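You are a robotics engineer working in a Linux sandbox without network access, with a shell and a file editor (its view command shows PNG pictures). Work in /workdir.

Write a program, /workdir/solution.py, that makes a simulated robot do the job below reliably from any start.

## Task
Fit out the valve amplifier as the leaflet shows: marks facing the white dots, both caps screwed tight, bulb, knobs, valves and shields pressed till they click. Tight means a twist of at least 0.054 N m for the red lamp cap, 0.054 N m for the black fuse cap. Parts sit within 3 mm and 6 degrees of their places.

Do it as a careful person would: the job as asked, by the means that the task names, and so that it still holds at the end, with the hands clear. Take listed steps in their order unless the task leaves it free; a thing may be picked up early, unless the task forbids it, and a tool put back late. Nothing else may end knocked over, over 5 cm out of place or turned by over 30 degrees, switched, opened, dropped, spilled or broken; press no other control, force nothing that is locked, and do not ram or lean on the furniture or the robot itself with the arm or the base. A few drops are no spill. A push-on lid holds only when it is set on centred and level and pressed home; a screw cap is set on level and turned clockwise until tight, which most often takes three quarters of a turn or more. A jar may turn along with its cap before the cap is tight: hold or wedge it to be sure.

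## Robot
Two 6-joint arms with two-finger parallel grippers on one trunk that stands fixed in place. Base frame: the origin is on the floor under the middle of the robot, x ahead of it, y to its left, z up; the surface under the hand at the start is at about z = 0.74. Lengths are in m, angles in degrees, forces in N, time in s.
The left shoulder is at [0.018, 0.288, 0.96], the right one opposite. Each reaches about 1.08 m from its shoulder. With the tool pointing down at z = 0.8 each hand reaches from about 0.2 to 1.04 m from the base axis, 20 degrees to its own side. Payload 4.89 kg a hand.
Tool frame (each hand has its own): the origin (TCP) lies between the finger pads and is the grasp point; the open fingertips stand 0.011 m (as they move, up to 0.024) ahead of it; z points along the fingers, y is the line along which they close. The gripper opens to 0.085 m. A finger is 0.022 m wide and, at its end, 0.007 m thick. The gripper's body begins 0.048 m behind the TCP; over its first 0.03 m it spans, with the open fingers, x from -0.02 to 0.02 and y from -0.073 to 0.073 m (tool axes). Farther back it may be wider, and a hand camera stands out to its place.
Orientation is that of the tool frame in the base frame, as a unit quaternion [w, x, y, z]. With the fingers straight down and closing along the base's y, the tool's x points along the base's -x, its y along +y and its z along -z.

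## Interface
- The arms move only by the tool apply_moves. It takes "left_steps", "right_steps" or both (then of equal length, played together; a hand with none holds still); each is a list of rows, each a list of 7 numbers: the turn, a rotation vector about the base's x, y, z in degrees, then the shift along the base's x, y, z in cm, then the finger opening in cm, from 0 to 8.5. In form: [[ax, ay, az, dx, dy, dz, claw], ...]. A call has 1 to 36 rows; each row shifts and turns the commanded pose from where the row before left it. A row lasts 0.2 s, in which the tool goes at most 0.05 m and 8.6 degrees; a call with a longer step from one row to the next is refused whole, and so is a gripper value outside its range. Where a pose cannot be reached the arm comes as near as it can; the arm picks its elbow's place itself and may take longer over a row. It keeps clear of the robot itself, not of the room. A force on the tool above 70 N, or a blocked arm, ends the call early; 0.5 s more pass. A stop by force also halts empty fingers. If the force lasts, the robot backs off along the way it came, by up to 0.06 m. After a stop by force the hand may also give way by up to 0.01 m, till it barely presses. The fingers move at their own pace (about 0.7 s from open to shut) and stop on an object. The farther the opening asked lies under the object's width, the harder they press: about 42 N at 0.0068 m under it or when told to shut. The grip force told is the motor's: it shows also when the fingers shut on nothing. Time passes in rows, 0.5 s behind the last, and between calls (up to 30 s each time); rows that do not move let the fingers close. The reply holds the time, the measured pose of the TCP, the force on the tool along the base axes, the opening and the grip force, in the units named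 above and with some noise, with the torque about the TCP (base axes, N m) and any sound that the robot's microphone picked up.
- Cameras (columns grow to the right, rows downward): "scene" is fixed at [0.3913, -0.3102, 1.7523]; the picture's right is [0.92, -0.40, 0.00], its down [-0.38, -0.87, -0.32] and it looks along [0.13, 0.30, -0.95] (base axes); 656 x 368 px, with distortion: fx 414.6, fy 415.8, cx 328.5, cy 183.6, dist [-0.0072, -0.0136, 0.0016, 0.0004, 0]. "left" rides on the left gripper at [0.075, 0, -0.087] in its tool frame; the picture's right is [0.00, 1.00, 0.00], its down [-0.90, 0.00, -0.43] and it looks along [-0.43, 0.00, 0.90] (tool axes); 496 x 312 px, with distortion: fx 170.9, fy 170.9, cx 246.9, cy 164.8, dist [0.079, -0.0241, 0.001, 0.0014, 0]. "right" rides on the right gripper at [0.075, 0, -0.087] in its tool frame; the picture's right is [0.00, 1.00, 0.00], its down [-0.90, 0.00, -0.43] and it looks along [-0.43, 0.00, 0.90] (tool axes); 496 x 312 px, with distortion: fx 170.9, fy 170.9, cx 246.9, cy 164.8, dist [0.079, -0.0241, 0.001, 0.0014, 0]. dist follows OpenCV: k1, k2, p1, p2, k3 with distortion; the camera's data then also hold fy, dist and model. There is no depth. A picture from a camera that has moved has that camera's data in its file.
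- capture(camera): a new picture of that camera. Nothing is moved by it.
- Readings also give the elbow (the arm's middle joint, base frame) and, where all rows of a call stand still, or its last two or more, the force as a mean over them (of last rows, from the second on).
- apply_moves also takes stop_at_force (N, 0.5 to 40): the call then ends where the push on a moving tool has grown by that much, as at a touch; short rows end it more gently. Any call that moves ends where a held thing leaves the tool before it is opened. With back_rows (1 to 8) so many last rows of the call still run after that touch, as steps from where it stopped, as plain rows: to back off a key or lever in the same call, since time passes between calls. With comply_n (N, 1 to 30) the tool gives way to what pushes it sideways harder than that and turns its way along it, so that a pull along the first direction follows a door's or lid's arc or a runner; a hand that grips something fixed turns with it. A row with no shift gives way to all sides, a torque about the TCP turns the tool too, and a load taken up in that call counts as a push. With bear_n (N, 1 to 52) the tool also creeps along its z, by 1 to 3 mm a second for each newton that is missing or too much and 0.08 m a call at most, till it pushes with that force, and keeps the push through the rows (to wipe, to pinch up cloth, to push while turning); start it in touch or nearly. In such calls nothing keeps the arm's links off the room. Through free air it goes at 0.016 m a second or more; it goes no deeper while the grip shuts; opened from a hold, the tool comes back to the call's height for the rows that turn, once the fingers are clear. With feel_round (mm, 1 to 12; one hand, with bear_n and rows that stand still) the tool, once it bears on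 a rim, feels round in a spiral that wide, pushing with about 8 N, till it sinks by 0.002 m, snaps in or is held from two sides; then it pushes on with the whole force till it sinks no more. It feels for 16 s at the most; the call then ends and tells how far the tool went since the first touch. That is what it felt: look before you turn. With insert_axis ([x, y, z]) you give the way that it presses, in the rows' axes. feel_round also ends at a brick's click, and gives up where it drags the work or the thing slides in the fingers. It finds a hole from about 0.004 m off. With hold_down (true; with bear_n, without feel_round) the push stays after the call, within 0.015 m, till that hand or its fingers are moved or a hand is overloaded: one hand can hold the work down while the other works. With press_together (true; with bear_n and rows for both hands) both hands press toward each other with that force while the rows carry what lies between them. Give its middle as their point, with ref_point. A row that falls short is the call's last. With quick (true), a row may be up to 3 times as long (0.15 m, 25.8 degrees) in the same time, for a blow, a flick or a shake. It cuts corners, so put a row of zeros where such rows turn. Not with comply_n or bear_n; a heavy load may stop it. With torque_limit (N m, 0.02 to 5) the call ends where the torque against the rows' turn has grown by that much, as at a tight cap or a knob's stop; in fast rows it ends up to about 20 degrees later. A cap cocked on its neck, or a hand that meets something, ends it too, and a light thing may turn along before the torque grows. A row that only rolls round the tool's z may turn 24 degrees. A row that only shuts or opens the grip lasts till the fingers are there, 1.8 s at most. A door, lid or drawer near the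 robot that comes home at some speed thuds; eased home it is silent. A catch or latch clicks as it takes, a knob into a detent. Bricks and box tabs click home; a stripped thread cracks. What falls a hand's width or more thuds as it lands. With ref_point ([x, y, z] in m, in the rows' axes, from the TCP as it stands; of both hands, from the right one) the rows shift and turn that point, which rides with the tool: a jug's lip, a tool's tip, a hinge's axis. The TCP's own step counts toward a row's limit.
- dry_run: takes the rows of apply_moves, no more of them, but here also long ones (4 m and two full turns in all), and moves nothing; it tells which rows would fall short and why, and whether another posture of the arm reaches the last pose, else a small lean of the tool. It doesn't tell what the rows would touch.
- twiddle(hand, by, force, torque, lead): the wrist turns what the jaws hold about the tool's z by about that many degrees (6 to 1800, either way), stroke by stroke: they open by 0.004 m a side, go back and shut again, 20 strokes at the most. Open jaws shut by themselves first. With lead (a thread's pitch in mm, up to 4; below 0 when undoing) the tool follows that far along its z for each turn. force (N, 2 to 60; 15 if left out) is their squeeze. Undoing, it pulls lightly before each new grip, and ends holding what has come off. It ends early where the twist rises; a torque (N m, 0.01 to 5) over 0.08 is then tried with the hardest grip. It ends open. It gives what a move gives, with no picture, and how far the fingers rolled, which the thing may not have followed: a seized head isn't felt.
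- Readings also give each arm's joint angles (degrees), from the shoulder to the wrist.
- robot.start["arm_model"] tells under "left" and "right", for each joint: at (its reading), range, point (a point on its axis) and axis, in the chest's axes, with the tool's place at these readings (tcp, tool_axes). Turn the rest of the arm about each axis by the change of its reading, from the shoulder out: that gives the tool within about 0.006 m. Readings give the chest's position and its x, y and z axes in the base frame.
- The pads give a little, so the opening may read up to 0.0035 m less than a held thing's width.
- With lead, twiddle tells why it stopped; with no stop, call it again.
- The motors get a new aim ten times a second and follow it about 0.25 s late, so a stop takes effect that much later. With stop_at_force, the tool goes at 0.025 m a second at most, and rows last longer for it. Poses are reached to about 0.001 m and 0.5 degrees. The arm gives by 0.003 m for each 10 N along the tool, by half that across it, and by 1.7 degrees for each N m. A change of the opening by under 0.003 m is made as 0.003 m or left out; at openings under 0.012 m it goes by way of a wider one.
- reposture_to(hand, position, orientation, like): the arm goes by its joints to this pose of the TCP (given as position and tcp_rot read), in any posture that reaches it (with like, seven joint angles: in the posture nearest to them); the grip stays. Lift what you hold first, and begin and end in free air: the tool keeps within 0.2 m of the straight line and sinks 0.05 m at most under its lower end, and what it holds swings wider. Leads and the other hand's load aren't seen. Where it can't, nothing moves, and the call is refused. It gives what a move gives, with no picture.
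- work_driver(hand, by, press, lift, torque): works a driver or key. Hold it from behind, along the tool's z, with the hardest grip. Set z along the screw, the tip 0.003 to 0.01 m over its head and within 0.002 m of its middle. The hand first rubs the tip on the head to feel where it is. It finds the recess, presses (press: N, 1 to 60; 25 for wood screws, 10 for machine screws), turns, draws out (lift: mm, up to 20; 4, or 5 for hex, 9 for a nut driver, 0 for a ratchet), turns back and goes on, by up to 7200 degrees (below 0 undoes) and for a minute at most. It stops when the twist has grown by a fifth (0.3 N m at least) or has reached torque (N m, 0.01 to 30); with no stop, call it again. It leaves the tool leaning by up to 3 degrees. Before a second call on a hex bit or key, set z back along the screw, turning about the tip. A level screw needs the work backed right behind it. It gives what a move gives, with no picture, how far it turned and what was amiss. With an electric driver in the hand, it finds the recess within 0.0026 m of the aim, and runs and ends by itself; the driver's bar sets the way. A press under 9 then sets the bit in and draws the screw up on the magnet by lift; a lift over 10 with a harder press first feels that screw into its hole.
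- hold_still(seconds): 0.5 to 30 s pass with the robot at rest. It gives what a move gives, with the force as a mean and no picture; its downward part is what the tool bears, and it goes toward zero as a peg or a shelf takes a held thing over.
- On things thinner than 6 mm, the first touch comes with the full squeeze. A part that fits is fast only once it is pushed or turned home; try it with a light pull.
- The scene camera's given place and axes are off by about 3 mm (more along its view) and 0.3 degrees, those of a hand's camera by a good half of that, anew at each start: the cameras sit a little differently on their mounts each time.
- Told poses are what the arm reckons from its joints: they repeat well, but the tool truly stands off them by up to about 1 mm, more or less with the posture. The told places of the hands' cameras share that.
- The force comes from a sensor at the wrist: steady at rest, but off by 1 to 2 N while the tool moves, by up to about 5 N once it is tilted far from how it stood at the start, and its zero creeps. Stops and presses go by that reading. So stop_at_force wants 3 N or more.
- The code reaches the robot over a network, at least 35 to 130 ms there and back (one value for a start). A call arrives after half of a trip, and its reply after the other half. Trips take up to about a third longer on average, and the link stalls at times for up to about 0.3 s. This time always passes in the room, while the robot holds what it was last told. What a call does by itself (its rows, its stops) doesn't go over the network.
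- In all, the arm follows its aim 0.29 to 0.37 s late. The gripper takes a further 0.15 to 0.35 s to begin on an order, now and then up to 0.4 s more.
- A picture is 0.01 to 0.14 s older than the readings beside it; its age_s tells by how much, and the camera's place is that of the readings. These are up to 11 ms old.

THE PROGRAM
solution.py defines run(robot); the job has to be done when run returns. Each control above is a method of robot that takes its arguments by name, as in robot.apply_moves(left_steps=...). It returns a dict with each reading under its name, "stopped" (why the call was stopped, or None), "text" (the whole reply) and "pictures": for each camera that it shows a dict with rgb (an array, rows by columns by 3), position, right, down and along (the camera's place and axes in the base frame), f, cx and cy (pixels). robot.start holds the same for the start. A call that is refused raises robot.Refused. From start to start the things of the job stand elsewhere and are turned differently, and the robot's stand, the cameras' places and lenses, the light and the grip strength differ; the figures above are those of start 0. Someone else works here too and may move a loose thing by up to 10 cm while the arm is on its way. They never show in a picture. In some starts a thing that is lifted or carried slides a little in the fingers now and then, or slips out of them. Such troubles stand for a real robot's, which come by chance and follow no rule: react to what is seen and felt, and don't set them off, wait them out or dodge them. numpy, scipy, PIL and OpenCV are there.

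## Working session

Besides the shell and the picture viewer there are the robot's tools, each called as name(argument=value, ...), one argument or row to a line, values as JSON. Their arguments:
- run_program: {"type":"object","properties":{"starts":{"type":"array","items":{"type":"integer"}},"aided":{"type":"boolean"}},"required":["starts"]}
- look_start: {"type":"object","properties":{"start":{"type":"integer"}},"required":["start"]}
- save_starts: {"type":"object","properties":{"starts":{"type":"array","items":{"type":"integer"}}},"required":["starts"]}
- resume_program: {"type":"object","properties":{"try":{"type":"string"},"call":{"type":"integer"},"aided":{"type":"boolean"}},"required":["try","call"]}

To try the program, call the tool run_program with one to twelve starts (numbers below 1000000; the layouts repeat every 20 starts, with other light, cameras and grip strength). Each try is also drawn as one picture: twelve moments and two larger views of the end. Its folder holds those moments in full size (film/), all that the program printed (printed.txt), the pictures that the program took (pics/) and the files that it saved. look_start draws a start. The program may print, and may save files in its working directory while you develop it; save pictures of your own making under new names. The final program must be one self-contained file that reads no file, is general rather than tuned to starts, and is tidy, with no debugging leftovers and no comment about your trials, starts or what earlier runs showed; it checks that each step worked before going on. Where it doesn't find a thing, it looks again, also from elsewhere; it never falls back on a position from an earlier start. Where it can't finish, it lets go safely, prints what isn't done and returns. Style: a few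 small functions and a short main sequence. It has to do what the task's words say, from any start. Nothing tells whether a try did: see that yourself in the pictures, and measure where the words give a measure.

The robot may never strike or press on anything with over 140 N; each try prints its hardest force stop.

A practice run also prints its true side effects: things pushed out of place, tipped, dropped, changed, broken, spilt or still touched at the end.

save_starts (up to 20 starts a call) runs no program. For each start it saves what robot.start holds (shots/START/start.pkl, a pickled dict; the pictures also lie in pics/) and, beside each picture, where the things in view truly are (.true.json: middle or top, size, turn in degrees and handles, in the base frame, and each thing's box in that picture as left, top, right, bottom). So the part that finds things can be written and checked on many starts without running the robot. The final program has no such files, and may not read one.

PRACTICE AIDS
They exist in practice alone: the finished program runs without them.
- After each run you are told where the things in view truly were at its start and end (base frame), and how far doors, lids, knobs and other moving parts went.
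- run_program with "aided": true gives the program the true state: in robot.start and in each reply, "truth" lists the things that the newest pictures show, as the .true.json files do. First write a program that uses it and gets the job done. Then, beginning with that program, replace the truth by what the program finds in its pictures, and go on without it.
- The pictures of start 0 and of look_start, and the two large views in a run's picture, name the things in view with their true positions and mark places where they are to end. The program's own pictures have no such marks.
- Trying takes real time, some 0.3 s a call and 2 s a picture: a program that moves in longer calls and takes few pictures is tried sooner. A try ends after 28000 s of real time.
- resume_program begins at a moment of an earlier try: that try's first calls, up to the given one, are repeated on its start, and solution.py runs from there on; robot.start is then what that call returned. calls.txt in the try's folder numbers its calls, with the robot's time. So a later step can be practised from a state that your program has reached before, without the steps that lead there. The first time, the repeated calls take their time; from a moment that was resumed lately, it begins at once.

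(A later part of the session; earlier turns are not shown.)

```bash
cd /workdir && cat src/2_parts.py
```

```text
# ---------------------------------------------------------------- the parts

# Tones against the mat: brightness in the middle and at the edge, redness, blueness, and glints.
BLACK = (-0.55, -1.0, 0.03, 0, 0.05)
GLASS = (-0.46, -0.52, 0, -0.02, 0.09)
PINS = (-0.25, -0.15, 0.03, -0.03, 0.17)
GETTER = (-0.05, -0.25, 0.03, -0.02, 0.11)
STEEL = (0.62, -0.25, 0.02, 0, 0.02)
BRICK = (-0.24, -0.62, 0.7, -0.12, 0.04)
RED = (-0.4, -0.6, 1.1, -0.03, 0.05)
CREAM = (0.54, 0.1, 0.06, -0.14, 0.05)
WHITE = (0.55, 0.25, 0.03, -0.06, 0.06)
BRASS = (-0.2, -0.3, 0.15, -0.46, 0.13)
SLIM = (0.1, 0, 0.02, -0.06, 0.25)
TONE_WEIGHTS = np.float32([1, 1.5, 1.5, 2.5])


class Kind(NamedTuple):
    """A kind of part. Its bands are (end, radius, tone) in mm from the foot.

    At rest on the mat its middle is at a height and its axis has a pitch. The fingers find it so
    wide, and their tips go to the hold, a length from the foot.
    """
    name: str
    height: float
    pitch: float
    width: float
    hold: float
    bands: tuple

    @property
    def length(self):
        return self.bands[-1][0] / 1000

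    @property
    def radius(self):
        return max(band[1] for band in self.bands) / 1000


FUSE = Kind("fuse", 0.003, 0, 0.0062, 0.02, ((32, 3, SLIM),))
BULB = Kind("bulb", 0.0051, 3, 0.0105, 0.0105, ((13, 4.5, BRASS), (27, 5.5, WHITE)))
FUSE_CAP = Kind("fuse cap", 0.0094, 0, 0.0197, 0.0115, ((23, 9.5, BLACK),))
LAMP_CAP = Kind("lamp cap", 0.0103, -4, 0.0195, 0.017, ((10, 11, STEEL), (29, 10, RED)))
CREAM_KNOB = Kind("cream knob", 0.009, 90, 0.0183, 0.006, ((18, 12.7, CREAM),))
BLACK_KNOB = Kind("black knob", 0.009, 90, 0.0183, 0.006, ((18, 12.7, BLACK),))
SMALL = Kind("small valve", 0.0104, 0, 0.021, 0.027, ((8.5, 6, PINS), (43, 10.4, GLASS), (53, 7, GETTER)))
SHIELD = Kind("shield", 0.0145, 0, 0.0283, 0.034, ((59, 14.3, STEEL),))
RECTIFIER = Kind("rectifier", 0.0164, 0, 0.0324, 0.056,
                 ((12.5, 9.5, PINS), (39, 16, BRICK), (82, 16.3, GLASS), (93, 11, GETTER)))
POWER = Kind("power valve", 0.0156, -2, 0.0283, 0.052,
             ((12.5, 9.5, PINS), (40, 16, BLACK), (70, 14.2, GLASS), (81, 10, GETTER)))
KNOBS = (CREAM_KNOB, BLACK_KNOB)


class Part(NamedTuple):
    """The heading is that from foot to head; of a knob, that of its mark."""
    kind: Kind
    middle: np.ndarray
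    heading: float
    pitch: float
    fit: float = 1.0

    @property
    def axis(self):
        return np.cos(np.radians(self.pitch)) * level(self.heading) + np.sin(np.radians(self.pitch)) * UP

    @property
    def in_wood(self):
        """Whether it stands in the fuse's block or in the rack."""
        return self.pitch > self.kind.pitch

    def point(self, length):
        return self.middle + np.multiply.outer(length - self.kind.length / 2, self.axis)

    def solids(self):
        """Points round both ends of each band."""
        side = level(self.heading + 90)
        ring = level(np.arange(0, 360, 30))[:, :2] @ [side, np.cross(self.axis, side)]
        starts = [0, *(band[0] for band in self.kind.bands)]
        return [np.concatenate([self.point(length / 1000) + radius / 1000 * ring for length in (start, end)])
                for start, (end, radius, _) in zip(starts, self.kind.bands)]

    def distance(self, point):
        return np.hypot(*(self.middle - point)[:2])

    def overlaps(self, other, scale=0.72):
        spines = [part.point(np.linspace(part.kind.radius, part.kind.length - part.kind.radius, 12))[:, :2]
                  for part in (self, other)]
        return np.linalg.norm(spines[0][:, None] - spines[1], axis=-1).min() < scale * (self.kind.radius + other.kind.radius)


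@lru_cache(maxsize=400)
def pattern(kind, angle, step):
    """A part as it looks from above with its shadow, and the weight of each point."""
    size = int((np.hypot(kind.length / 2, kind.radius) + 0.006) / step)
    offsets = 1000 * step * grid(*[np.arange(-size, size + 1)] * 2)
    along, across = offsets @ level(angle)[:2] + 500 * kind.length, np.abs(offsets @ level(angle + 90)[:2])
    if kind in KNOBS:
        along, across = 500 * kind.length, np.linalg.norm(offsets, axis=-1)
    tone, cover, gloss, gap, start = 0, 0, 0, np.inf, 0
    for end, radius, (middle, edge, *colour) in kind.bands:
        inside = np.minimum(np.minimum(along - start, end - along), radius - across)
        share, outward = (inside / (1000 * step + 1) + 0.5).clip(0, 1), np.minimum(across / radius, 1) ** 2
        tone = tone + share[..., None] * np.stack(np.broadcast_arrays(middle + (edge - middle) * outward, *colour), -1)
        cover, gloss, gap, start = cover + share, gloss + share * (1 - outward), np.minimum(gap, -inside), end
    tone[..., 0] -= (1 - cover) * (0.12 if kind in KNOBS else 0.3) * np.exp(-gap.clip(0) / 5)
    weight = ((7 - gap) / 4).clip(0, 1) * ((1 - 1.5 * gloss).clip(0.05) if kind is BLACK_KNOB else 1)
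    return (tone * TONE_WEIGHTS).astype(np.float32), (weight / weight.sum()).astype(np.float32)


def match(tones, kind, angles, step):
    """For each point of a picture from above, how well a part fits there (1 at best), and its best heading."""
    def mean(image, weight):
        return cv2.filter2D(image, -1, weight, borderType=cv2.BORDER_CONSTANT)

    tones, angles, fits = tones * TONE_WEIGHTS, angles[:1] if kind in KNOBS else angles, []
    layers, power = cv2.split(tones), (tones ** 2).sum(-1)
    for angle in angles:
        tone, weight = pattern(kind, angle, step)
        light, own = mean(layers[0], weight), (tone[..., 0] * weight).sum()
        shared = sum(mean(layer, weight * tone[..., i]) for i, layer in enumerate(layers)) - 0.8 * light * own
        total = mean(power, weight) + (tone ** 2 * weight[..., None]).sum() - 0.8 * (light ** 2 + own ** 2)
        fits.append(2 * shared / total)
    return np.max(fits, 0), angles[np.argmax(fits, 0)]


def assign(candidates, kinds):
    """The candidates that fit best, none on top of another and no more of a kind than is in the list."""
    if not candidates:
        return []
    each = np.eye(len(candidates))
    clashes = [each[i] + each[j] for i, a in enumerate(candidates) for j, b in enumerate(candidates[:i])
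               if a.distance(b.middle) < 0.09 and a.overlaps(b)]
    same_kind = [[other.kind is part.kind for other in candidates] for part in candidates]
    limits = [1] * len(clashes) + [kinds.count(part.kind) for part in candidates]
    gains = np.array([(part.fit - 0.4) * np.sqrt(part.kind.length * part.kind.radius) for part in candidates])
    chosen = milp(-1000 * gains, integrality=1, bounds=(0, 1),
                  constraints=LinearConstraint(np.array(clashes + same_kind, float), ub=limits)).x
    return [part for part, taken in zip(candidates, chosen) if taken > 0.5]


def find_mark(view, knob):
    """The heading of the line on a knob's top, which may run a little beside the middle as that was found."""
    angles, aside, out = np.arange(0, 360, 2.0), np.linspace(-0.003, 0.003, 25), np.linspace(0.001, 0.0085, 12)
    points = (knob.point(knob.kind.length) + level(angles + 90)[:, None, None] * aside[:, None, None]
              + level(angles)[:, None, None] * out[:, None])
    light, = view.sample(points.reshape(len(angles), -1, 3), np.log(view.rgb.mean(-1) + 12))
    light = light.reshape(points.shape[:3]) * (1 if knob.kind is BLACK_KNOB else -1)
    ridge = (light[:, 7:-7] - np.maximum(light[:, :-14], light[:, 14:])).mean(-1).max(-1)
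    return heading((ridge - 0.8 * ridge.max()).clip(0) @ level(angles))


def like_getter(view, valve, end):
    """How much an end of a small valve looks like its smooth purple head rather than its row of pins."""
    points = valve.middle + end * np.linspace(0.018, 0.026, 17)[:, None] * valve.axis
    tone, = view.sample(points + np.linspace(-0.008, 0.008, 33)[:, None, None] * level(valve.heading + 90), np.log(view.rgb + 12))
    light = tone.mean((1, 2))
    return (tone[6:-6] @ [1, -2, 1]).mean() - 0.15 * np.abs(light[4:-4] - (light[:-8] + light[8:]) / 2).mean()
```

```bash
cd /workdir && cat src/3_bench.py
```

```text
# ---------------------------------------------------------------- maps of the bench

CELL = 0.002
ORIGIN = np.array([0.0, -0.9])
CELLS = (650, 900)
PLACES = ORIGIN + CELL * grid(*map(np.arange, CELLS))


def cell(points):
    """Row and column of points in a map of the bench."""
    index = np.rint((points[..., :2] - ORIGIN) / CELL).astype(int)
    return index[..., 0].clip(0, CELLS[0] - 1), index[..., 1].clip(0, CELLS[1] - 1)


def window(centre, reach):
    return tuple(map(slice, cell(centre - reach), cell(centre + reach)))


def halved(area):
    """The places of a window at half the cells' size."""
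    return grid(*[(start + CELL * (np.arange(2 * span.start, 2 * span.stop) - 0.5) / 2)
                  for start, span in zip(ORIGIN, area)])


def footprint(solids):
    mask = np.zeros(CELLS, np.uint8)
    for points in solids:
        cv2.fillConvexPoly(mask, cv2.convexHull(np.stack(cell(points)[::-1], -1).astype(np.int32)), 1)
    return mask


def at_height(places, z):
    return np.concatenate([places, np.full_like(places[..., :1], z)], -1)


def tones_of(view):
    """A picture's brightness, redness and blueness against the mat's, as logarithms."""
    tone = np.log(view.rgb + 12) @ np.float32([[0.33, 1, 0], [0.34, -1, -1], [0.33, 0, 1]])
    below, free = view.sample(at_height(PLACES[window(view.at, 0.2)][::2, ::2], TABLE), tone, view.free)
    tone, mat = tone - np.median(below[(free > 0.99) & (np.abs(below[..., 1:]).max(-1) < 0.25)], 0), 0
    for spread in (0.3, 0.2, 0.12):
        weight = view.free * np.exp(-0.5 * (((tone - mat) / np.float32([spread, 0.06, 0.06])) ** 2).sum(-1))
        sums = cv2.resize(np.dstack([tone * weight[..., None], weight]), None, fx=0.25, fy=0.25,
                          interpolation=cv2.INTER_AREA)
        sums = cv2.GaussianBlur(sums, (0, 0), 1.2 / (view.at[2] - TABLE))
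        mat = cv2.resize(sums[..., :3] / (sums[..., 3:] + 0.005), tone.shape[1::-1])
    return tone - mat


class Plan:
    """The table as seen from above, in tones, pieced together from views."""

    def __init__(self):
        self.tones = np.zeros((*CELLS, 4), np.float32)
        self.weights = np.full(CELLS, 1e-4, np.float32)

    def add(self, views):
        """Each view counts most straight below its camera, and there replaces what was seen before."""
        self.weights = np.minimum(self.weights, 0.02)
        for view in views:
            height = view.at[2] - TABLE
            area = window(view.at, 0.9 * height)
            tone, free = view.sample(at_height(halved(area), TABLE + 0.012), tones_of(view), view.free)
            plain = cv2.morphologyEx(tone[..., 0], cv2.MORPH_OPEN, disc(3))
            glints = cv2.GaussianBlur(np.minimum(tone[..., 0] - plain, 0.3), (0, 0), 1.5)
            tone, free = (cv2.resize(image, None, fx=0.5, fy=0.5, interpolation=cv2.INTER_AREA)
                          for image in (np.dstack([plain, tone[..., 1:], glints]), free))
            weight = (free > 0.99) * np.exp(-((PLACES[area] - view.at[:2]) ** 2).sum(-1) / (0.3 * height) ** 2)
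            self.weights[area] += weight
            self.tones[area] += (tone - self.tones[area]) * (weight / self.weights[area])[..., None]

    def wipe(self, part):
        self.tones[cv2.dilate(footprint(part.solids()), disc(2)) > 0] = 0

    def wood(self):
        tan = (np.abs(self.tones[..., 1] - 0.21) < 0.1) & (np.abs(self.tones[..., 2] + 0.33) < 0.15)
        return cv2.morphologyEx(tan.astype(np.uint8), cv2.MORPH_OPEN, disc(2))

    def pieces(self, length, width):
        """The middle and heading of the wooden things of a size."""
        for outline in cv2.findContours(self.wood(), cv2.RETR_EXTERNAL, cv2.CHAIN_APPROX_NONE)[0]:
            middle, sides, angle = cv2.minAreaRect(np.ascontiguousarray(outline[..., ::-1]))
            if np.abs(CELL * np.sort(sides) - [width, length]).max() < 0.18 * length:
                yield ORIGIN + CELL * np.array(middle), angle + 90 * (sides[1] > sides[0])

    def grey(self, darkest):
        light, colour = self.tones[..., 0], np.abs(self.tones[..., 1:3]).max(-1)
        return ((colour < 0.09) & (darkest < light) & (light < 0.2) & (self.weights > 3e-4)).astype(np.uint8)

    def mat(self):
        """The mat, with the gaps closed that things on it make."""
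        bare = cv2.morphologyEx(self.grey(-0.2) * (self.tones[..., 3] < 0.03), cv2.MORPH_OPEN, disc(4))
        _, labels, stats, _ = cv2.connectedComponentsWithStats(bare)
        bare = np.isin(labels, 1 + np.flatnonzero(stats[1:, cv2.CC_STAT_AREA] > 0.008 / CELL ** 2))
        return cv2.morphologyEx(bare.astype(np.uint8), cv2.MORPH_CLOSE, np.ones((75, 75), np.uint8))

    def search(self, kinds, centre, reach):
        """What may be parts at rest on the mat, near a point."""
        tones = self.tones * (1 - cv2.dilate(self.wood(), disc(1)))[..., None]
        area = window(centre, reach + 0.05)
        places = PLACES[area]
        wanted = cv2.dilate(self.mat(), disc(8))[area] * (np.linalg.norm(places - centre[:2], axis=-1) < reach)
        found = []
        for kind in dict.fromkeys(kinds):
            fits, headings = match(tones[area], kind, np.arange(0, 360, 12), CELL)
            fits *= wanted
            for _ in range(kinds.count(kind) + 3):
                best = peak(fits)
                if fits[best] > 0.45:
                    found.append(refine(tones, kind, places[best], headings[best]))
                    fits[np.linalg.norm(places - places[best], axis=-1) < 1.5 * kind.radius] = 0
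        return found


def refine(tones, kind, place, angle):
    """A roughly placed part's exact place and heading, tried both ways round."""
    area = window(place, kind.length / 2 + 0.018)
    places, tones = halved(area), cv2.resize(tones[area], None, fx=2, fy=2, interpolation=cv2.INTER_CUBIC)
    fits, headings = match(tones, kind, np.add.outer([0, 180], angle + np.arange(-9, 10, 2)).ravel() % 360, CELL / 2)
    fits *= np.linalg.norm(places - place, axis=-1) < 0.007
    weights = (fits - fits.max() + 0.015).clip(0) * (np.abs(wrap(headings - headings[peak(fits)])) < 90)
    middle = np.tensordot(weights, places) / weights.sum()
    return Part(kind, at_height(middle, TABLE + kind.height), headings[peak(fits)], kind.pitch, fits.max())


class Obstacles:
    """A height map, grown by the room that the gripper and the arm want round them."""

    def __init__(self, heights, margin):
        self.near = cv2.dilate(heights, disc(margin / CELL))
        ball = 0.065 ** 2 - ((4 * CELL * grid(*[np.arange(-8, 9)] * 2)) ** 2).sum(-1)
        coarse = cv2.dilate(heights, disc(2))[2::4, 2::4]
        coarse = grey_dilation(coarse, footprint=ball > 0, structure=np.sqrt(ball.clip(0)))
        self.far = cv2.resize(coarse, CELLS[::-1])

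    def room(self, arm, poses, opening, load=()):
        """For each of an array of poses, how far the tool could sink; NaN where it is out of reach."""
        boxes = [*gripper_boxes(round(opening, 3)), *load]
        margins = np.concatenate([np.full(len(box), 0 if i < 4 else 0.005) for i, box in enumerate(boxes)])
        points = poses.at[:, None] + np.concatenate(boxes) @ poses.axes.transpose(0, 2, 1)
        links, in_reach = arm.links(poses)
        room = np.minimum((points[..., 2] - self.near[cell(points)] - margins).min(1),
                          (links[..., 2] - self.far[cell(links)]).min(1))
        return np.where(in_reach, room, np.nan)

    def free(self, arm, poses, opening):
        """Those of a list of poses that an arm can take."""
        room = self.room(arm, Pose(*map(np.array, zip(*poses))), opening)
        return [pose for pose, free in zip(poses, room >= 0) if free]


# ---------------------------------------------------------------- the bench

class Frame(NamedTuple):
    """The place of the amplifier, or of the middle of the leaflet's foot."""
    x: float
    y: float
    yaw: float

    def point(self, u, v, z=DECK):
        u, v, z = (np.asarray(value)[..., None] for value in (u, v, z))
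        return [self.x, self.y, 0] + u * level(self.yaw) + v * level(self.yaw + 90) + z * UP

    def box(self, *spans):
        return self.point(*grid(*[np.linspace(*span, 5) for span in spans]).reshape(-1, 3).T)

    def map(self):
        """u and v of each cell of the bench."""
        return [(PLACES - self[:2]) @ level(self.yaw + turn)[:2] for turn in (0, 90)]


class Bench:
    """What is known of the things on the table, and the arms' ways among them."""

    def __init__(self, robot):
        self.arms = [Arm(robot, "left"), Arm(robot, "right")]
        self.amp = self.leaflet = None
        self.plan = Plan()
        self.clutter = np.full(CELLS, TABLE + 0.12, np.float32)
        self.table = None
        self.candidates, self.parts, self.loaded = [], [], []
        self.watched = self.laid = None

    def solids(self, without=None):
        """The amplifier and what stands on it, but for one seat."""
        amp = self.amp
        solids = [amp.box((-0.087, 0.095), (-0.151, 0.151), (TABLE, DECK)),
                  amp.box((0.037, 0.088), (-0.128, -0.046), (DECK, DECK + 0.064)),
                  amp.box((0.04, 0.088), (-0.016, 0.109), (DECK, DECK + 0.053))]
        for seat in SEATS:
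            top = seat.inside + seat.kind.length if seat in self.loaded else min(seat.clear, DECK + 0.019)
            if not (without and (seat.u, seat.v) == (without.u, without.v)):
                ring = seat.kind.width / 2 * level(np.arange(0, 360, 30))
                solids.append(np.concatenate([amp.point(seat.u, seat.v, z) + ring for z in (DECK, top)]))
        return solids

    def heights(self, part=None, seat=None):
        """The height of everything, but for a part and a seat."""
        heights = self.clutter.copy()
        heights[:round(0.22 / CELL)] = 0.82
        others = self.parts + [other for other in self.candidates if other.in_wood]
        loose = [solid for other in others if other is not part for solid in other.solids()]
        for solid in loose + (self.solids(seat) if self.amp else []):
            np.maximum(heights, footprint([solid]) * np.float32(solid[:, 2].max()), out=heights)
        return heights

    def wanted(self):
        return [seat.kind for seat in SEATS if seat not in self.loaded]

    def take_in(self, views, centre, reach):
        """Brings the list of loose parts and the clutter up to date round a point."""
        leaflet = self.leaflet.box((0, 0.15), (-0.21, 0.21), (TABLE, TABLE))
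        leaflet = np.concatenate([leaflet, leaflet + 1.9 * np.outer((leaflet - leaflet[0]) @ level(self.leaflet.yaw), UP)])
        for view in views:
            view.hide([leaflet, *self.solids()])
        self.plan.add(views)
        kept = [part for part in self.candidates if part.distance(centre) > reach - 0.005 or part.in_wood]
        kinds = [kind for kind in self.wanted() if kind is not FUSE or not any(p.kind is FUSE and p.in_wood for p in kept)]
        self.candidates = kept + self.plan.search(kinds, centre, reach)
        self.parts = assign(self.candidates, self.wanted())
        self.map_clutter()

    def map_clutter(self):
        """What is neither mat nor part is taken as a finger high. Behind stand the sloping leaflets and the wall."""
        mat, (u, v), (behind, along) = self.plan.mat(), self.amp.map(), self.leaflet.map()
        self.table = footprint([PLACES[mat > 0]])
        resting = footprint(solid for part in self.parts if not part.in_wood for solid in part.solids())
        known = self.plan.grey(-2) * cv2.dilate(mat, disc(8)) | cv2.dilate(resting, disc(1))
        beyond = CELL * cv2.distanceTransform(1 - self.table, cv2.DIST_L2, 3) * (u > -0.2)
        rise = np.maximum(0.021 * self.table, (beyond - 0.04).clip(0, 0.08))
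        rise *= cv2.morphologyEx(1 - known, cv2.MORPH_OPEN, disc(3))
        leaflets = np.maximum((behind + 0.004) * (np.abs(along) < 0.218), (u - 0.19) * (np.abs(v) > 0.49))
        self.clutter = (TABLE + np.maximum.reduce([rise, 2 * leaflets, u > 0.39])).astype(np.float32)

    def watcher(self, part):
        """The arm for which a part has just been looked at, if it has."""
        return self.watched[0] if self.watched and part.distance(self.watched[1]) < 0.012 else None

    def remove(self, part):
        self.plan.wipe(part)
        self.candidates = [other for other in self.candidates if not other.overlaps(part)]
        self.parts = [other for other in self.parts if not other.overlaps(part)]
        self.watched = None

    def travel(self, arm, goal):
        """Up, across as low as is safe, and down to a pose, with the other arm out of the way."""
        for other in self.arms:
            if other is not arm and goal is not arm.home and np.linalg.norm(other.pose.at - other.home.at) > 0.02:
                self.travel(other, other.home)
        obstacles, start = Obstacles(self.heights(), 0.01), arm.pose
        load = [arm.held.in_tool(np.concatenate(arm.held.part.solids()))] if arm.held else []
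        hub = np.array([0.48, 0.15 * arm.sign, DECK + 0.1])
        for via in ([], [start._replace(at=goal.at)], [goal._replace(at=start.at)],
                    [start._replace(at=hub), goal._replace(at=hub)],
                    [Pose(start.at, start.yaw), Pose(hub, start.yaw), Pose(hub, goal.yaw), Pose(goal.at, goal.yaw)]):
            corners = [start, *via, goal]
            way = Pose(*map(np.concatenate, zip(*(arm.between(a, b, 0.01) for a, b in zip(corners, corners[1:])))))
            top = np.nanmax(way.at[:, 2] - obstacles.room(arm, way, arm.opening, load)) + 0.01
            if arm.links(way)[1][3:].all() and top < DECK + 0.3:
                break
        if arm.move(*(pose.raised(max(0, min(top, DECK + 0.3) - pose.at[2])) for pose in corners), goal):
            raise Trouble("the arm was stopped on its way")

    def look_from(self, eyes, yaws, arms=None):
        """A picture with the camera at the first of some points that an arm can bring it to."""
        obstacles = Obstacles(self.heights(), 0.012)
        for eye in np.atleast_2d(eyes):
            poses = [Pose(eye, yaw).carrying([0.075, 0, -0.087]) for yaw in yaws]
            for arm in arms or sorted(self.arms, key=lambda arm: np.linalg.norm(arm.base - eye)):
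                for pose in obstacles.free(arm, poses, arm.opening):
                    self.travel(arm, pose)
                    return arm.look()
        return None

    def look_down(self, place, arm=None):
        """A picture from close above a place."""
        eyes = [[*place[:2], TABLE + height] for height in (0.17, 0.21, 0.25)]
        yaws = [0, 45, -45, 90, -90, 135, -135, 180]
        view = (arm and self.look_from(eyes, yaws, [arm])) or self.look_from(eyes, yaws)
        if not view:
            raise Trouble("a place cannot be looked at")
        return view
```

```bash
cd /workdir && cat src/4_find.py
```

```text
# ---------------------------------------------------------------- finding the amplifier

def find_panel(view):
    """The amplifier's rough place by its red panel, and how well that matches."""
    best = (-1, None)
    pattern = np.pad(np.ones((19, 100), np.float32) / 1900, 7, constant_values=-1 / 1862)
    for yaw in range(-40, 41, 2):
        frame = Frame(0.6, 0, yaw)
        u, v = np.arange(-0.3, 0.3, 0.003), np.arange(-0.5, 0.5, 0.003)
        rgb, = view.sample(frame.point(u[:, None], v), view.rgb)
        redness = np.clip(rgb @ np.float32([1, -2, 1]) / (rgb.sum(-1) + 30) / 0.15, 0, 1)
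        _, score, _, (column, row) = cv2.minMaxLoc(cv2.matchTemplate(redness, pattern, cv2.TM_CCORR))
        if score > best[0]:
            best = (score, Frame(*frame.point(u[row + 16] + 0.0573, v[column + 56] + 0.0015)[:2], yaw))
    return best


def find_dots(view, amp, reach):
    """The white dots near where they are expected, as (number, pixel)."""
    step, near = 0.0004, 12
    offsets = np.arange(-round(reach / step) - 20, round(reach / step) + 21) * step
    patches, answers = [amp.point(u + offsets[:, None], v + offsets) for u, v in DOTS], []
    for patch in patches:
        rgb, free = view.sample(patch, view.rgb, view.free)
        white = cv2.GaussianBlur(rgb.min(-1), (0, 0), 2.5)
        spot = white - np.max([np.roll(white, way, (0, 1)) + np.roll(white, np.negative(way), (0, 1))
                               for way in ((0, 10), (7, 7), (10, 0), (7, -7))], 0) / 2
        answers.append(np.where(cv2.erode(free, np.ones((25, 25))) > 0.99, spot, 0))
    together = sum(answer.clip(0, 30) for answer in answers)[20:-20, 20:-20]
    row, column = np.add(peak(cv2.GaussianBlur(together, (0, 0), 2)), 20)
    close = np.s_[row - near:row + near + 1, column - near:column + near + 1]
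    found = []
    for number, (patch, answer) in enumerate(zip(patches, answers)):
        weight = (answer[close] - 0.6 * answer[close].max()).clip(0)
        if answer[close].max() > 8 and weight[1:-1, 1:-1].sum() > 0.97 * weight.sum():
            found.append((number, view.project(np.tensordot(weight, patch[close]) / weight.sum())))
    return found


def fit_dots(views, amp, reach, mount=None):
    """The amplifier's place from the dots in some views; given a mount, that is fitted too."""
    dots = [find_dots(view, amp, reach) for view in views]
    if sum(map(len, dots)) < 5 * len(views):
        raise Trouble("the white dots are not seen")

    def errors(x):
        places = Frame(*x[:3]).point(*np.transpose(DOTS))
        for view in views if mount is not None else []:
            view.remount(x[3:])
        gaps = [view.project(places[number]) - pixel for view, found in zip(views, dots) for number, pixel in found]
        return np.concatenate([*gaps, 50 * x[3:]])

    x = least_squares(errors, [*amp, *([] if mount is None else mount)], loss="cauchy", f_scale=0.3, x_scale="jac").x
    return Frame(*x[:3]), x[3:]


def find_amplifier(bench):
    for x, y in ((0.5, 0.03), (0.5, 0.25), (0.5, -0.25), (0.62, 0.1), (0.62, -0.1)):
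        view = bench.look_from(np.array([x, y, TABLE + 0.42]), [0])
        score, amp = find_panel(view) if view else (0, None)
        if score > 0.2:
            bench.amp = amp
            return
    raise Trouble("the amplifier is not found")


def calibrate(bench, arm):
    """Finds how an arm's camera sits on it, and where that arm has the amplifier."""
    amp = bench.amp
    spots = [(-0.08, 0, 0.22, 0), (-0.06, 0.07, 0.2, 0), (-0.06, -0.07, 0.2, 0),
             (-0.03, -0.09, 0.21, 85), (-0.03, 0.09, 0.21, -85)]
    views = [bench.look_from(amp.point(u, v, DECK + z), [amp.yaw + yaw], arms=[arm]) for u, v, z, yaw in spots]
    views = [view for view in views if view]
    amp, _ = fit_dots(views[:1], amp, 0.06)
    for _ in range(3):
        amp, arm.mount = fit_dots(views, amp, 0.006, arm.mount)
    bench.amp = arm.amp = amp


def find_leaflet(views, amp):
    """The leaflet's foot is the long edge from mat to white behind the amplifier."""
    u, v, found = np.arange(0.13, 0.27, 0.002), np.arange(-0.4, 0.4, 0.004), []
    for frame in (amp._replace(yaw=amp.yaw + turn) for turn in range(-8, 9)):
        points = frame.point(u[:, None], v, TABLE)
        light, free = np.stack([view.sample(points, np.log(view.rgb[..., 1] + 12), view.free) for view in views], 1)
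        weight = free[:, 4:] * free[:, :-4] * (np.linalg.norm(points[2:-2] - [[[view.at]] for view in views], axis=-1) ** -4)
        edge = ((light[:, 4:] - light[:, :-4]).clip(-0.3, 0.3) * weight).sum(0) / (weight.sum(0) + 1)
        edge = cv2.blur(edge, (105, 3))
        row, column = peak(edge)
        found.append((edge.max(), Frame(*points[row + 2, column, :2], frame.yaw)))
    return max(found)[1]


# ---------------------------------------------------------------- finding the parts

def standing(kind, place, fit):
    foot = TABLE + (0.005 if kind is FUSE else 0.012)
    return Part(kind, at_height(place, foot + kind.length / 2), 0, 90, fit)


def holes(bench):
    """The fuse and the valves as they would stand in each hole of their block and rack."""
    found = [standing(FUSE, middle + way * level(angle)[:2], 0.65)
             for middle, angle in bench.plan.pieces(0.08, 0.03) for way in (0.02, -0.02)]
    for middle, angle in bench.plan.pieces(0.18, 0.1):
        inward = level(angle + 90)[:2] * np.sign(level(angle + 90)[:2] @ (bench.amp[:2] - middle))
        found += [standing(kind, middle + side * inward + way * level(angle)[:2], 0.65) for way in (-0.06, 0, 0.06)
                  for kind, side in ((SMALL, -0.025), (POWER, 0.025), (RECTIFIER, 0.025))]
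    return found


def find_top(view, part):
    """A standing part where its top shows as a disc of metal with wood round it, in a list; else an empty list."""
    places, radius = halved(window(part.middle, 0.035)), part.kind.radius
    tone, = view.sample(at_height(places, part.point(part.kind.length - radius / 2)[2]), tones_of(view))
    metal = ((tone[..., 2] + 0.28) / 0.17).clip(0, 1) * ((tone[..., 0] + 0.35) / 0.3).clip(0, 1)
    inner, outer = (disc(size).astype(np.float32) for size in (900 * radius, 1000 * radius + 4))
    top, both = cv2.filter2D(metal, -1, inner), cv2.filter2D(metal, -1, outer)
    fits = top / inner.sum() - (both - top) / (outer.sum() - inner.sum())
    fits *= np.linalg.norm(places - part.middle[:2], axis=-1) < 0.01
    weights = (fits - 0.85 * fits.max()).clip(0)
    return [standing(part.kind, np.tensordot(weights, places) / weights.sum(), 0.95)] if fits.max() > 0.4 else []


def oriented(bench, view, part):
    """A part with the heading that its outline does not tell."""
    laid, backward = bench.laid, False
    if part.kind in KNOBS:
        return part._replace(heading=find_mark(view, part))
    if part.kind is SMALL and part.pitch == 0:
        backward = like_getter(view, part, -1) > like_getter(view, part, 1)
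    if laid and part.kind is laid.kind and part.kind in (SHIELD, FUSE_CAP) and part.distance(laid.middle) < 0.05:
        backward = abs(wrap(part.heading - laid.heading)) > 90
    return part._replace(heading=wrap(part.heading + 180 * backward))


def inspect(bench, part, arm=None):
    """Looks at a part from close above, and puts right what is known of it and its neighbours."""
    view = bench.look_down(part.middle, arm)
    if part.in_wood:
        bench.candidates = [other for other in bench.candidates if other is not part] + find_top(view, part)
    bench.take_in([view], part.middle, 0.07)
    bench.watched = arm or view.arm, part.middle
    bench.parts = [oriented(bench, view, other) if bench.watcher(other) else other for other in bench.parts]


def survey(bench, shift=0.0):
    """Looks over the whole table, and closely at what is doubtful."""
    amp, views = bench.amp, []
    for v in np.arange(0.3 + shift, -0.31 - shift, -0.2):
        for u, yaws in ((-0.19, [0]), (-0.03, [0]), (0.14, [0, *(-np.copysign([60, 100, 140], v))])):
            views.append(bench.look_from(amp.point(u + shift / 2, v, TABLE + 0.26), amp.yaw + np.array(yaws)))
    views, seen = [view for view in views if view], []
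    bench.candidates, bench.leaflet = [], find_leaflet(views, amp)
    bench.take_in(views, amp.point(0, 0), 0.5)
    bench.candidates += holes(bench)
    bench.parts = assign(bench.candidates, bench.wanted())
    for _ in range(14):
        for part in bench.parts:
            if part.fit < 0.7 and (part.in_wood or all(part.distance(place) > 0.01 for place in seen)):
                seen.append(part.middle)
                inspect(bench, part)
                break
    bench.candidates = [part for part in bench.candidates if not part.in_wood or part.fit > 0.7]
    bench.parts = assign(bench.candidates, bench.wanted())
```

```bash
cd /workdir && cat src/5_hands.py
```

```text
# ---------------------------------------------------------------- picking up

class Grasp(NamedTuple):
    """A part as it rests, and the pose in which an arm takes it with fingers that close to a width."""
    arm: Arm
    part: Part
    pose: Pose
    width: float
    opening: float

    def in_tool(self, points):
        return (points - self.pose.at) @ self.pose.axes

    @property
    def foot(self):
        return self.in_tool(self.part.point(0))

    def moved(self, place, angle):
        """The same grasp of the part at rest in another place."""
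        part, turn = self.part, angle - self.part.heading
        middle = at_height(place[:2], part.middle[2])
        at = middle + Rotation.from_euler("z", turn, degrees=True).apply(self.pose.at - part.middle)
        return self._replace(part=part._replace(middle=middle, heading=angle),
                             pose=self.pose._replace(at=at, yaw=self.pose.yaw + turn))


def fingers_at(tips, width, *angles):
    return Pose(tips, *angles).carrying([0, 0, fingertip(width)])


def across(part, length, spare, *angles):
    """Fingers on both sides of a lying part with their lowest corner just over the mat, in a list; an empty one if
    they would not reach well below its middle."""
    kind, aim = part.kind, Pose(part.point(length), *angles)
    down, (along, aside) = aim._replace(tilt=0).axes[:, 2], np.abs(aim.axes[2, :2])
    depth = aim.at[2] - TABLE - 0.0006 - aside * (kind.radius + spare / 2 + 0.008)
    pose = fingers_at(aim.at + (0.011 * along - depth) / down[2] * down, kind.width, *angles)
    return [(pose, kind.width, 2 * kind.radius + spare)] * bool(depth > 0.0023)


def ways_to_fit(part, spare):
    """Poses, widths and openings of the grasps in which a part can be stood on its foot."""
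    kind = part.kind
    if part.pitch == 90:
        tips = part.point(kind.hold if kind in KNOBS or kind is FUSE else kind.length - 0.024)
        for tilt, yaw in product((0, 8, 15, -15, 24), sorted(wrap(part.heading + 22.5 + np.arange(0, 360, 45)), key=abs)):
            yield fingers_at(tips + abs(tilt) / 10000 * UP, kind.width, yaw, tilt), kind.width, kind.width + 0.001 + spare
        return
    for shift, tilt in product([0, -0.004, 0.004] if kind.length > 0.05 else [0], (45, 52, 38)):
        yield from across(part, kind.hold + shift, spare, part.heading, tilt)


def ways_to_shift(part, spare):
    """Poses, widths and openings of the grasps in which a part can be put down elsewhere, the plainest first."""
    kind = part.kind
    if part.pitch == 90:
        yield from [] if part.in_wood else ways_to_fit(part, spare)
        return
    shifts = [0, 0.12, -0.12, 0.24, -0.24] if kind.length > 0.05 else [0]
    ways = product((0, 7, 14, -14, 25, -25), (0, 4, -4, 9, -9, 15, -15, 22, -22), shifts, (0, 180))
    for tilt, lean, shift, turn in sorted(ways, key=lambda way: np.abs(way) @ [1, 2, 50, 0]):
        yield from across(part, kind.length * (0.5 + shift), spare, part.heading + turn, tilt, lean)
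    for tilt, aside, turn in product((0, 7, 14), (0, 0.005, -0.005), (90, -90)) if kind.length < 0.06 else ():
        tips = at_height(part.middle[:2], TABLE + 0.001 + tilt / 5000) + aside * level(part.heading + 90)
        yield fingers_at(tips, kind.length, part.heading + turn, tilt), kind.length, kind.length + spare


def seat_pose(grasp, seat, obstacles):
    """The pose that has a grasped part at home in its seat, or None."""
    amp, part = grasp.arm.amp, grasp.part
    tilt = grasp.pose.tilt + part.pitch - 90
    turns = [grasp.pose.yaw - part.heading] if part.kind in KNOBS else [0, 15, -15, 30, -30, 50, -50]
    poses = [Pose(amp.point(seat.u, seat.v, seat.home), amp.yaw + turn, tilt).carrying(grasp.foot) for turn in turns]
    return next(iter(obstacles.free(grasp.arm, poses, grasp.width + 0.008)), None)


def find_grasp(bench, part, care, seat=None):
    """A grasp with so much spare opening and margin; given a seat, one that reaches it too."""
    spare, margin = care
    around, at_seat = Obstacles(bench.heights(part), margin), seat and Obstacles(bench.heights(part, seat), 0.002)
    watcher = bench.watcher(part)
    for arm in sorted(bench.arms, key=lambda arm: (arm is not watcher, np.linalg.norm(arm.base - part.middle))):
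        for way in (ways_to_fit if seat else ways_to_shift)(part, spare):
            grasp = Grasp(arm, part, *way)
            if around.free(arm, [grasp.pose], grasp.opening) and (not seat or seat_pose(grasp, seat, at_seat)):
                return grasp
    return None


def pick_up(bench, grasp):
    arm, part, pose = grasp[:3]
    arm.opening = grasp.opening
    bench.travel(arm, pose.raised(0.045))
    bench.remove(part)
    arm.settle(pose.raised(0.045))
    if arm.move(pose.raised(0.004), step=0.005, stop_at_force=6):
        raise Trouble(f"the fingers met something on their way to the {part.kind.name}")
    arm.move(pose)
    arm.settle(pose)
    arm.grip(grasp.width - 0.007)
    shift = (arm.pose.at - pose.at) @ pose.axes * [1, 0, 1] @ pose.axes.T
    arm.held = grasp._replace(pose=pose._replace(at=pose.at + shift, tilt=arm.pose.tilt))
    check_hold(arm)
    arm.move(arm.pose.raised(0.03), step=0.01)
    check_hold(arm)


def check_hold(arm):
    kind = arm.held.part.kind
    if not arm.held.width - 0.003 < arm.width < max(arm.held.width, 2 * kind.radius) + 0.003:
        raise Trouble(f"the {kind.name} is not in the fingers")


def let_go(arm, rise=0.04):
    arm.grip(arm.width + 0.008)
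    arm.held = None
    arm.move(arm.pose.raised(rise), step=0.015)


def lay_aside(bench, arm):
    """Puts the part in the hand down in the open, turned so that it can be taken up for its seat."""
    held, heights = arm.held, bench.heights()
    seat = next(seat for seat in SEATS if seat.kind is held.part.kind and seat not in bench.loaded)
    clearance = CELL * cv2.distanceTransform(bench.table * (heights < TABLE + 0.001), cv2.DIST_L2, 3)
    merit = clearance.clip(0, 0.06) - 0.05 * np.linalg.norm(PLACES - bench.amp.point(-0.15, 0)[:2], axis=-1)
    around = Obstacles(heights, 0.006)
    for _ in range(25):
        place = PLACES[peak(merit)]
        merit[np.linalg.norm(PLACES - place, axis=-1) < 0.025] = -1
        for angle in (180, 135, -135, 90, -90, 45, -45):
            laid = held.moved(place, angle)
            if (clearance[cell(laid.part.point(np.linspace(0, laid.part.kind.length, 9)))].min() > laid.part.kind.radius + 0.012
                    and around.free(arm, [laid.pose], held.opening) and find_grasp(bench, laid.part, ROOMY, seat)):
                bench.travel(arm, laid.pose.raised(0.012))
                arm.lower(0.02, 3)
                let_go(arm)
                bench.laid = laid.part
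                return inspect(bench, laid.part, arm)
    raise Trouble("there is no room on the mat")


def roll_free(bench, part):
    """Rolls a lying part a little way out from what it lies against, under the shut fingertips."""
    obstacles, kind = Obstacles(bench.heights(part), 0.002), part.kind
    top = part.point(0.35 * kind.length if kind is POWER else kind.length / 2) + kind.radius * UP
    body = part.point(np.linspace(0, kind.length, 12))
    gaps = CELL * cv2.distanceTransform(bench.table * (bench.heights(part) < TABLE + 0.001), cv2.DIST_L2, 3)
    way = max(level(part.heading + np.array([90, -90])), key=lambda way: gaps[cell(body + (kind.radius + 0.008) * way)].sum())
    poses = [fingers_at(top - 0.006 * way + rise * UP, 0, heading(way) + turn) for rise in (0, 0.002) for turn in (0, 180)]
    for arm in sorted(bench.arms, key=lambda arm: np.linalg.norm(arm.base - top)):
        for pose in obstacles.free(arm, poses, 0):
            arm.opening = 0
            bench.travel(arm, pose.raised(0.008))
            arm.lower(0.014, 3)
            arm.rows([[0, 0, 0, *(0.002 * way)]] * 13 + [np.zeros(6)] * 3, bear_n=3)
            arm.move(arm.pose.raised(0.03), step=0.005)
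            return inspect(bench, part._replace(middle=part.middle + 0.013 * way), arm)
    raise Trouble(f"the {kind.name} is out of reach")


ROOMY, CLOSE, TIGHT = (0.014, 0.004), (0.008, 0.002), (0.005, 0)


def choose_grasp(bench, parts, seat):
    """The best grasp of any of some parts, and whether it leads straight to the seat."""
    for care, direct in ((ROOMY, True), (CLOSE, True), (ROOMY, False), (CLOSE, False), (TIGHT, True), (TIGHT, False)):
        for part in parts:
            grasp = find_grasp(bench, part, care, seat if direct else None)
            if grasp:
                return grasp, direct
    for other in bench.parts:
        if other.kind is not seat.kind and any(other.overlaps(part, 1.5) for part in parts):
            grasp = find_grasp(bench, other, CLOSE)
            if grasp:
                return grasp, False
    return None, False


def fetch(bench, seat):
    """Brings a part for a seat into a hand, shifting it or its neighbours first where it must. Returns that arm."""
    surveys = [0.1, 0.0]
    for _ in range(16):
        parts = [part for part in bench.parts if part.kind is seat.kind and part.fit > 0.55]
        parts.sort(key=lambda part: (not bench.watcher(part), -part.fit))
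        if not parts:
            if not surveys:
                break
            survey(bench, surveys.pop())
            continue
        grasp, direct = choose_grasp(bench, parts, seat)
        part = grasp.part if grasp else parts[0]
        if not bench.watcher(part) or grasp and grasp.arm is not bench.watcher(part):
            inspect(bench, part, grasp and grasp.arm)
        elif not grasp:
            roll_free(bench, part)
        else:
            pick_up(bench, grasp)
            if direct:
                return grasp.arm
            lay_aside(bench, grasp.arm)
    raise Trouble(f"no {seat.kind.name} could be picked up")
```

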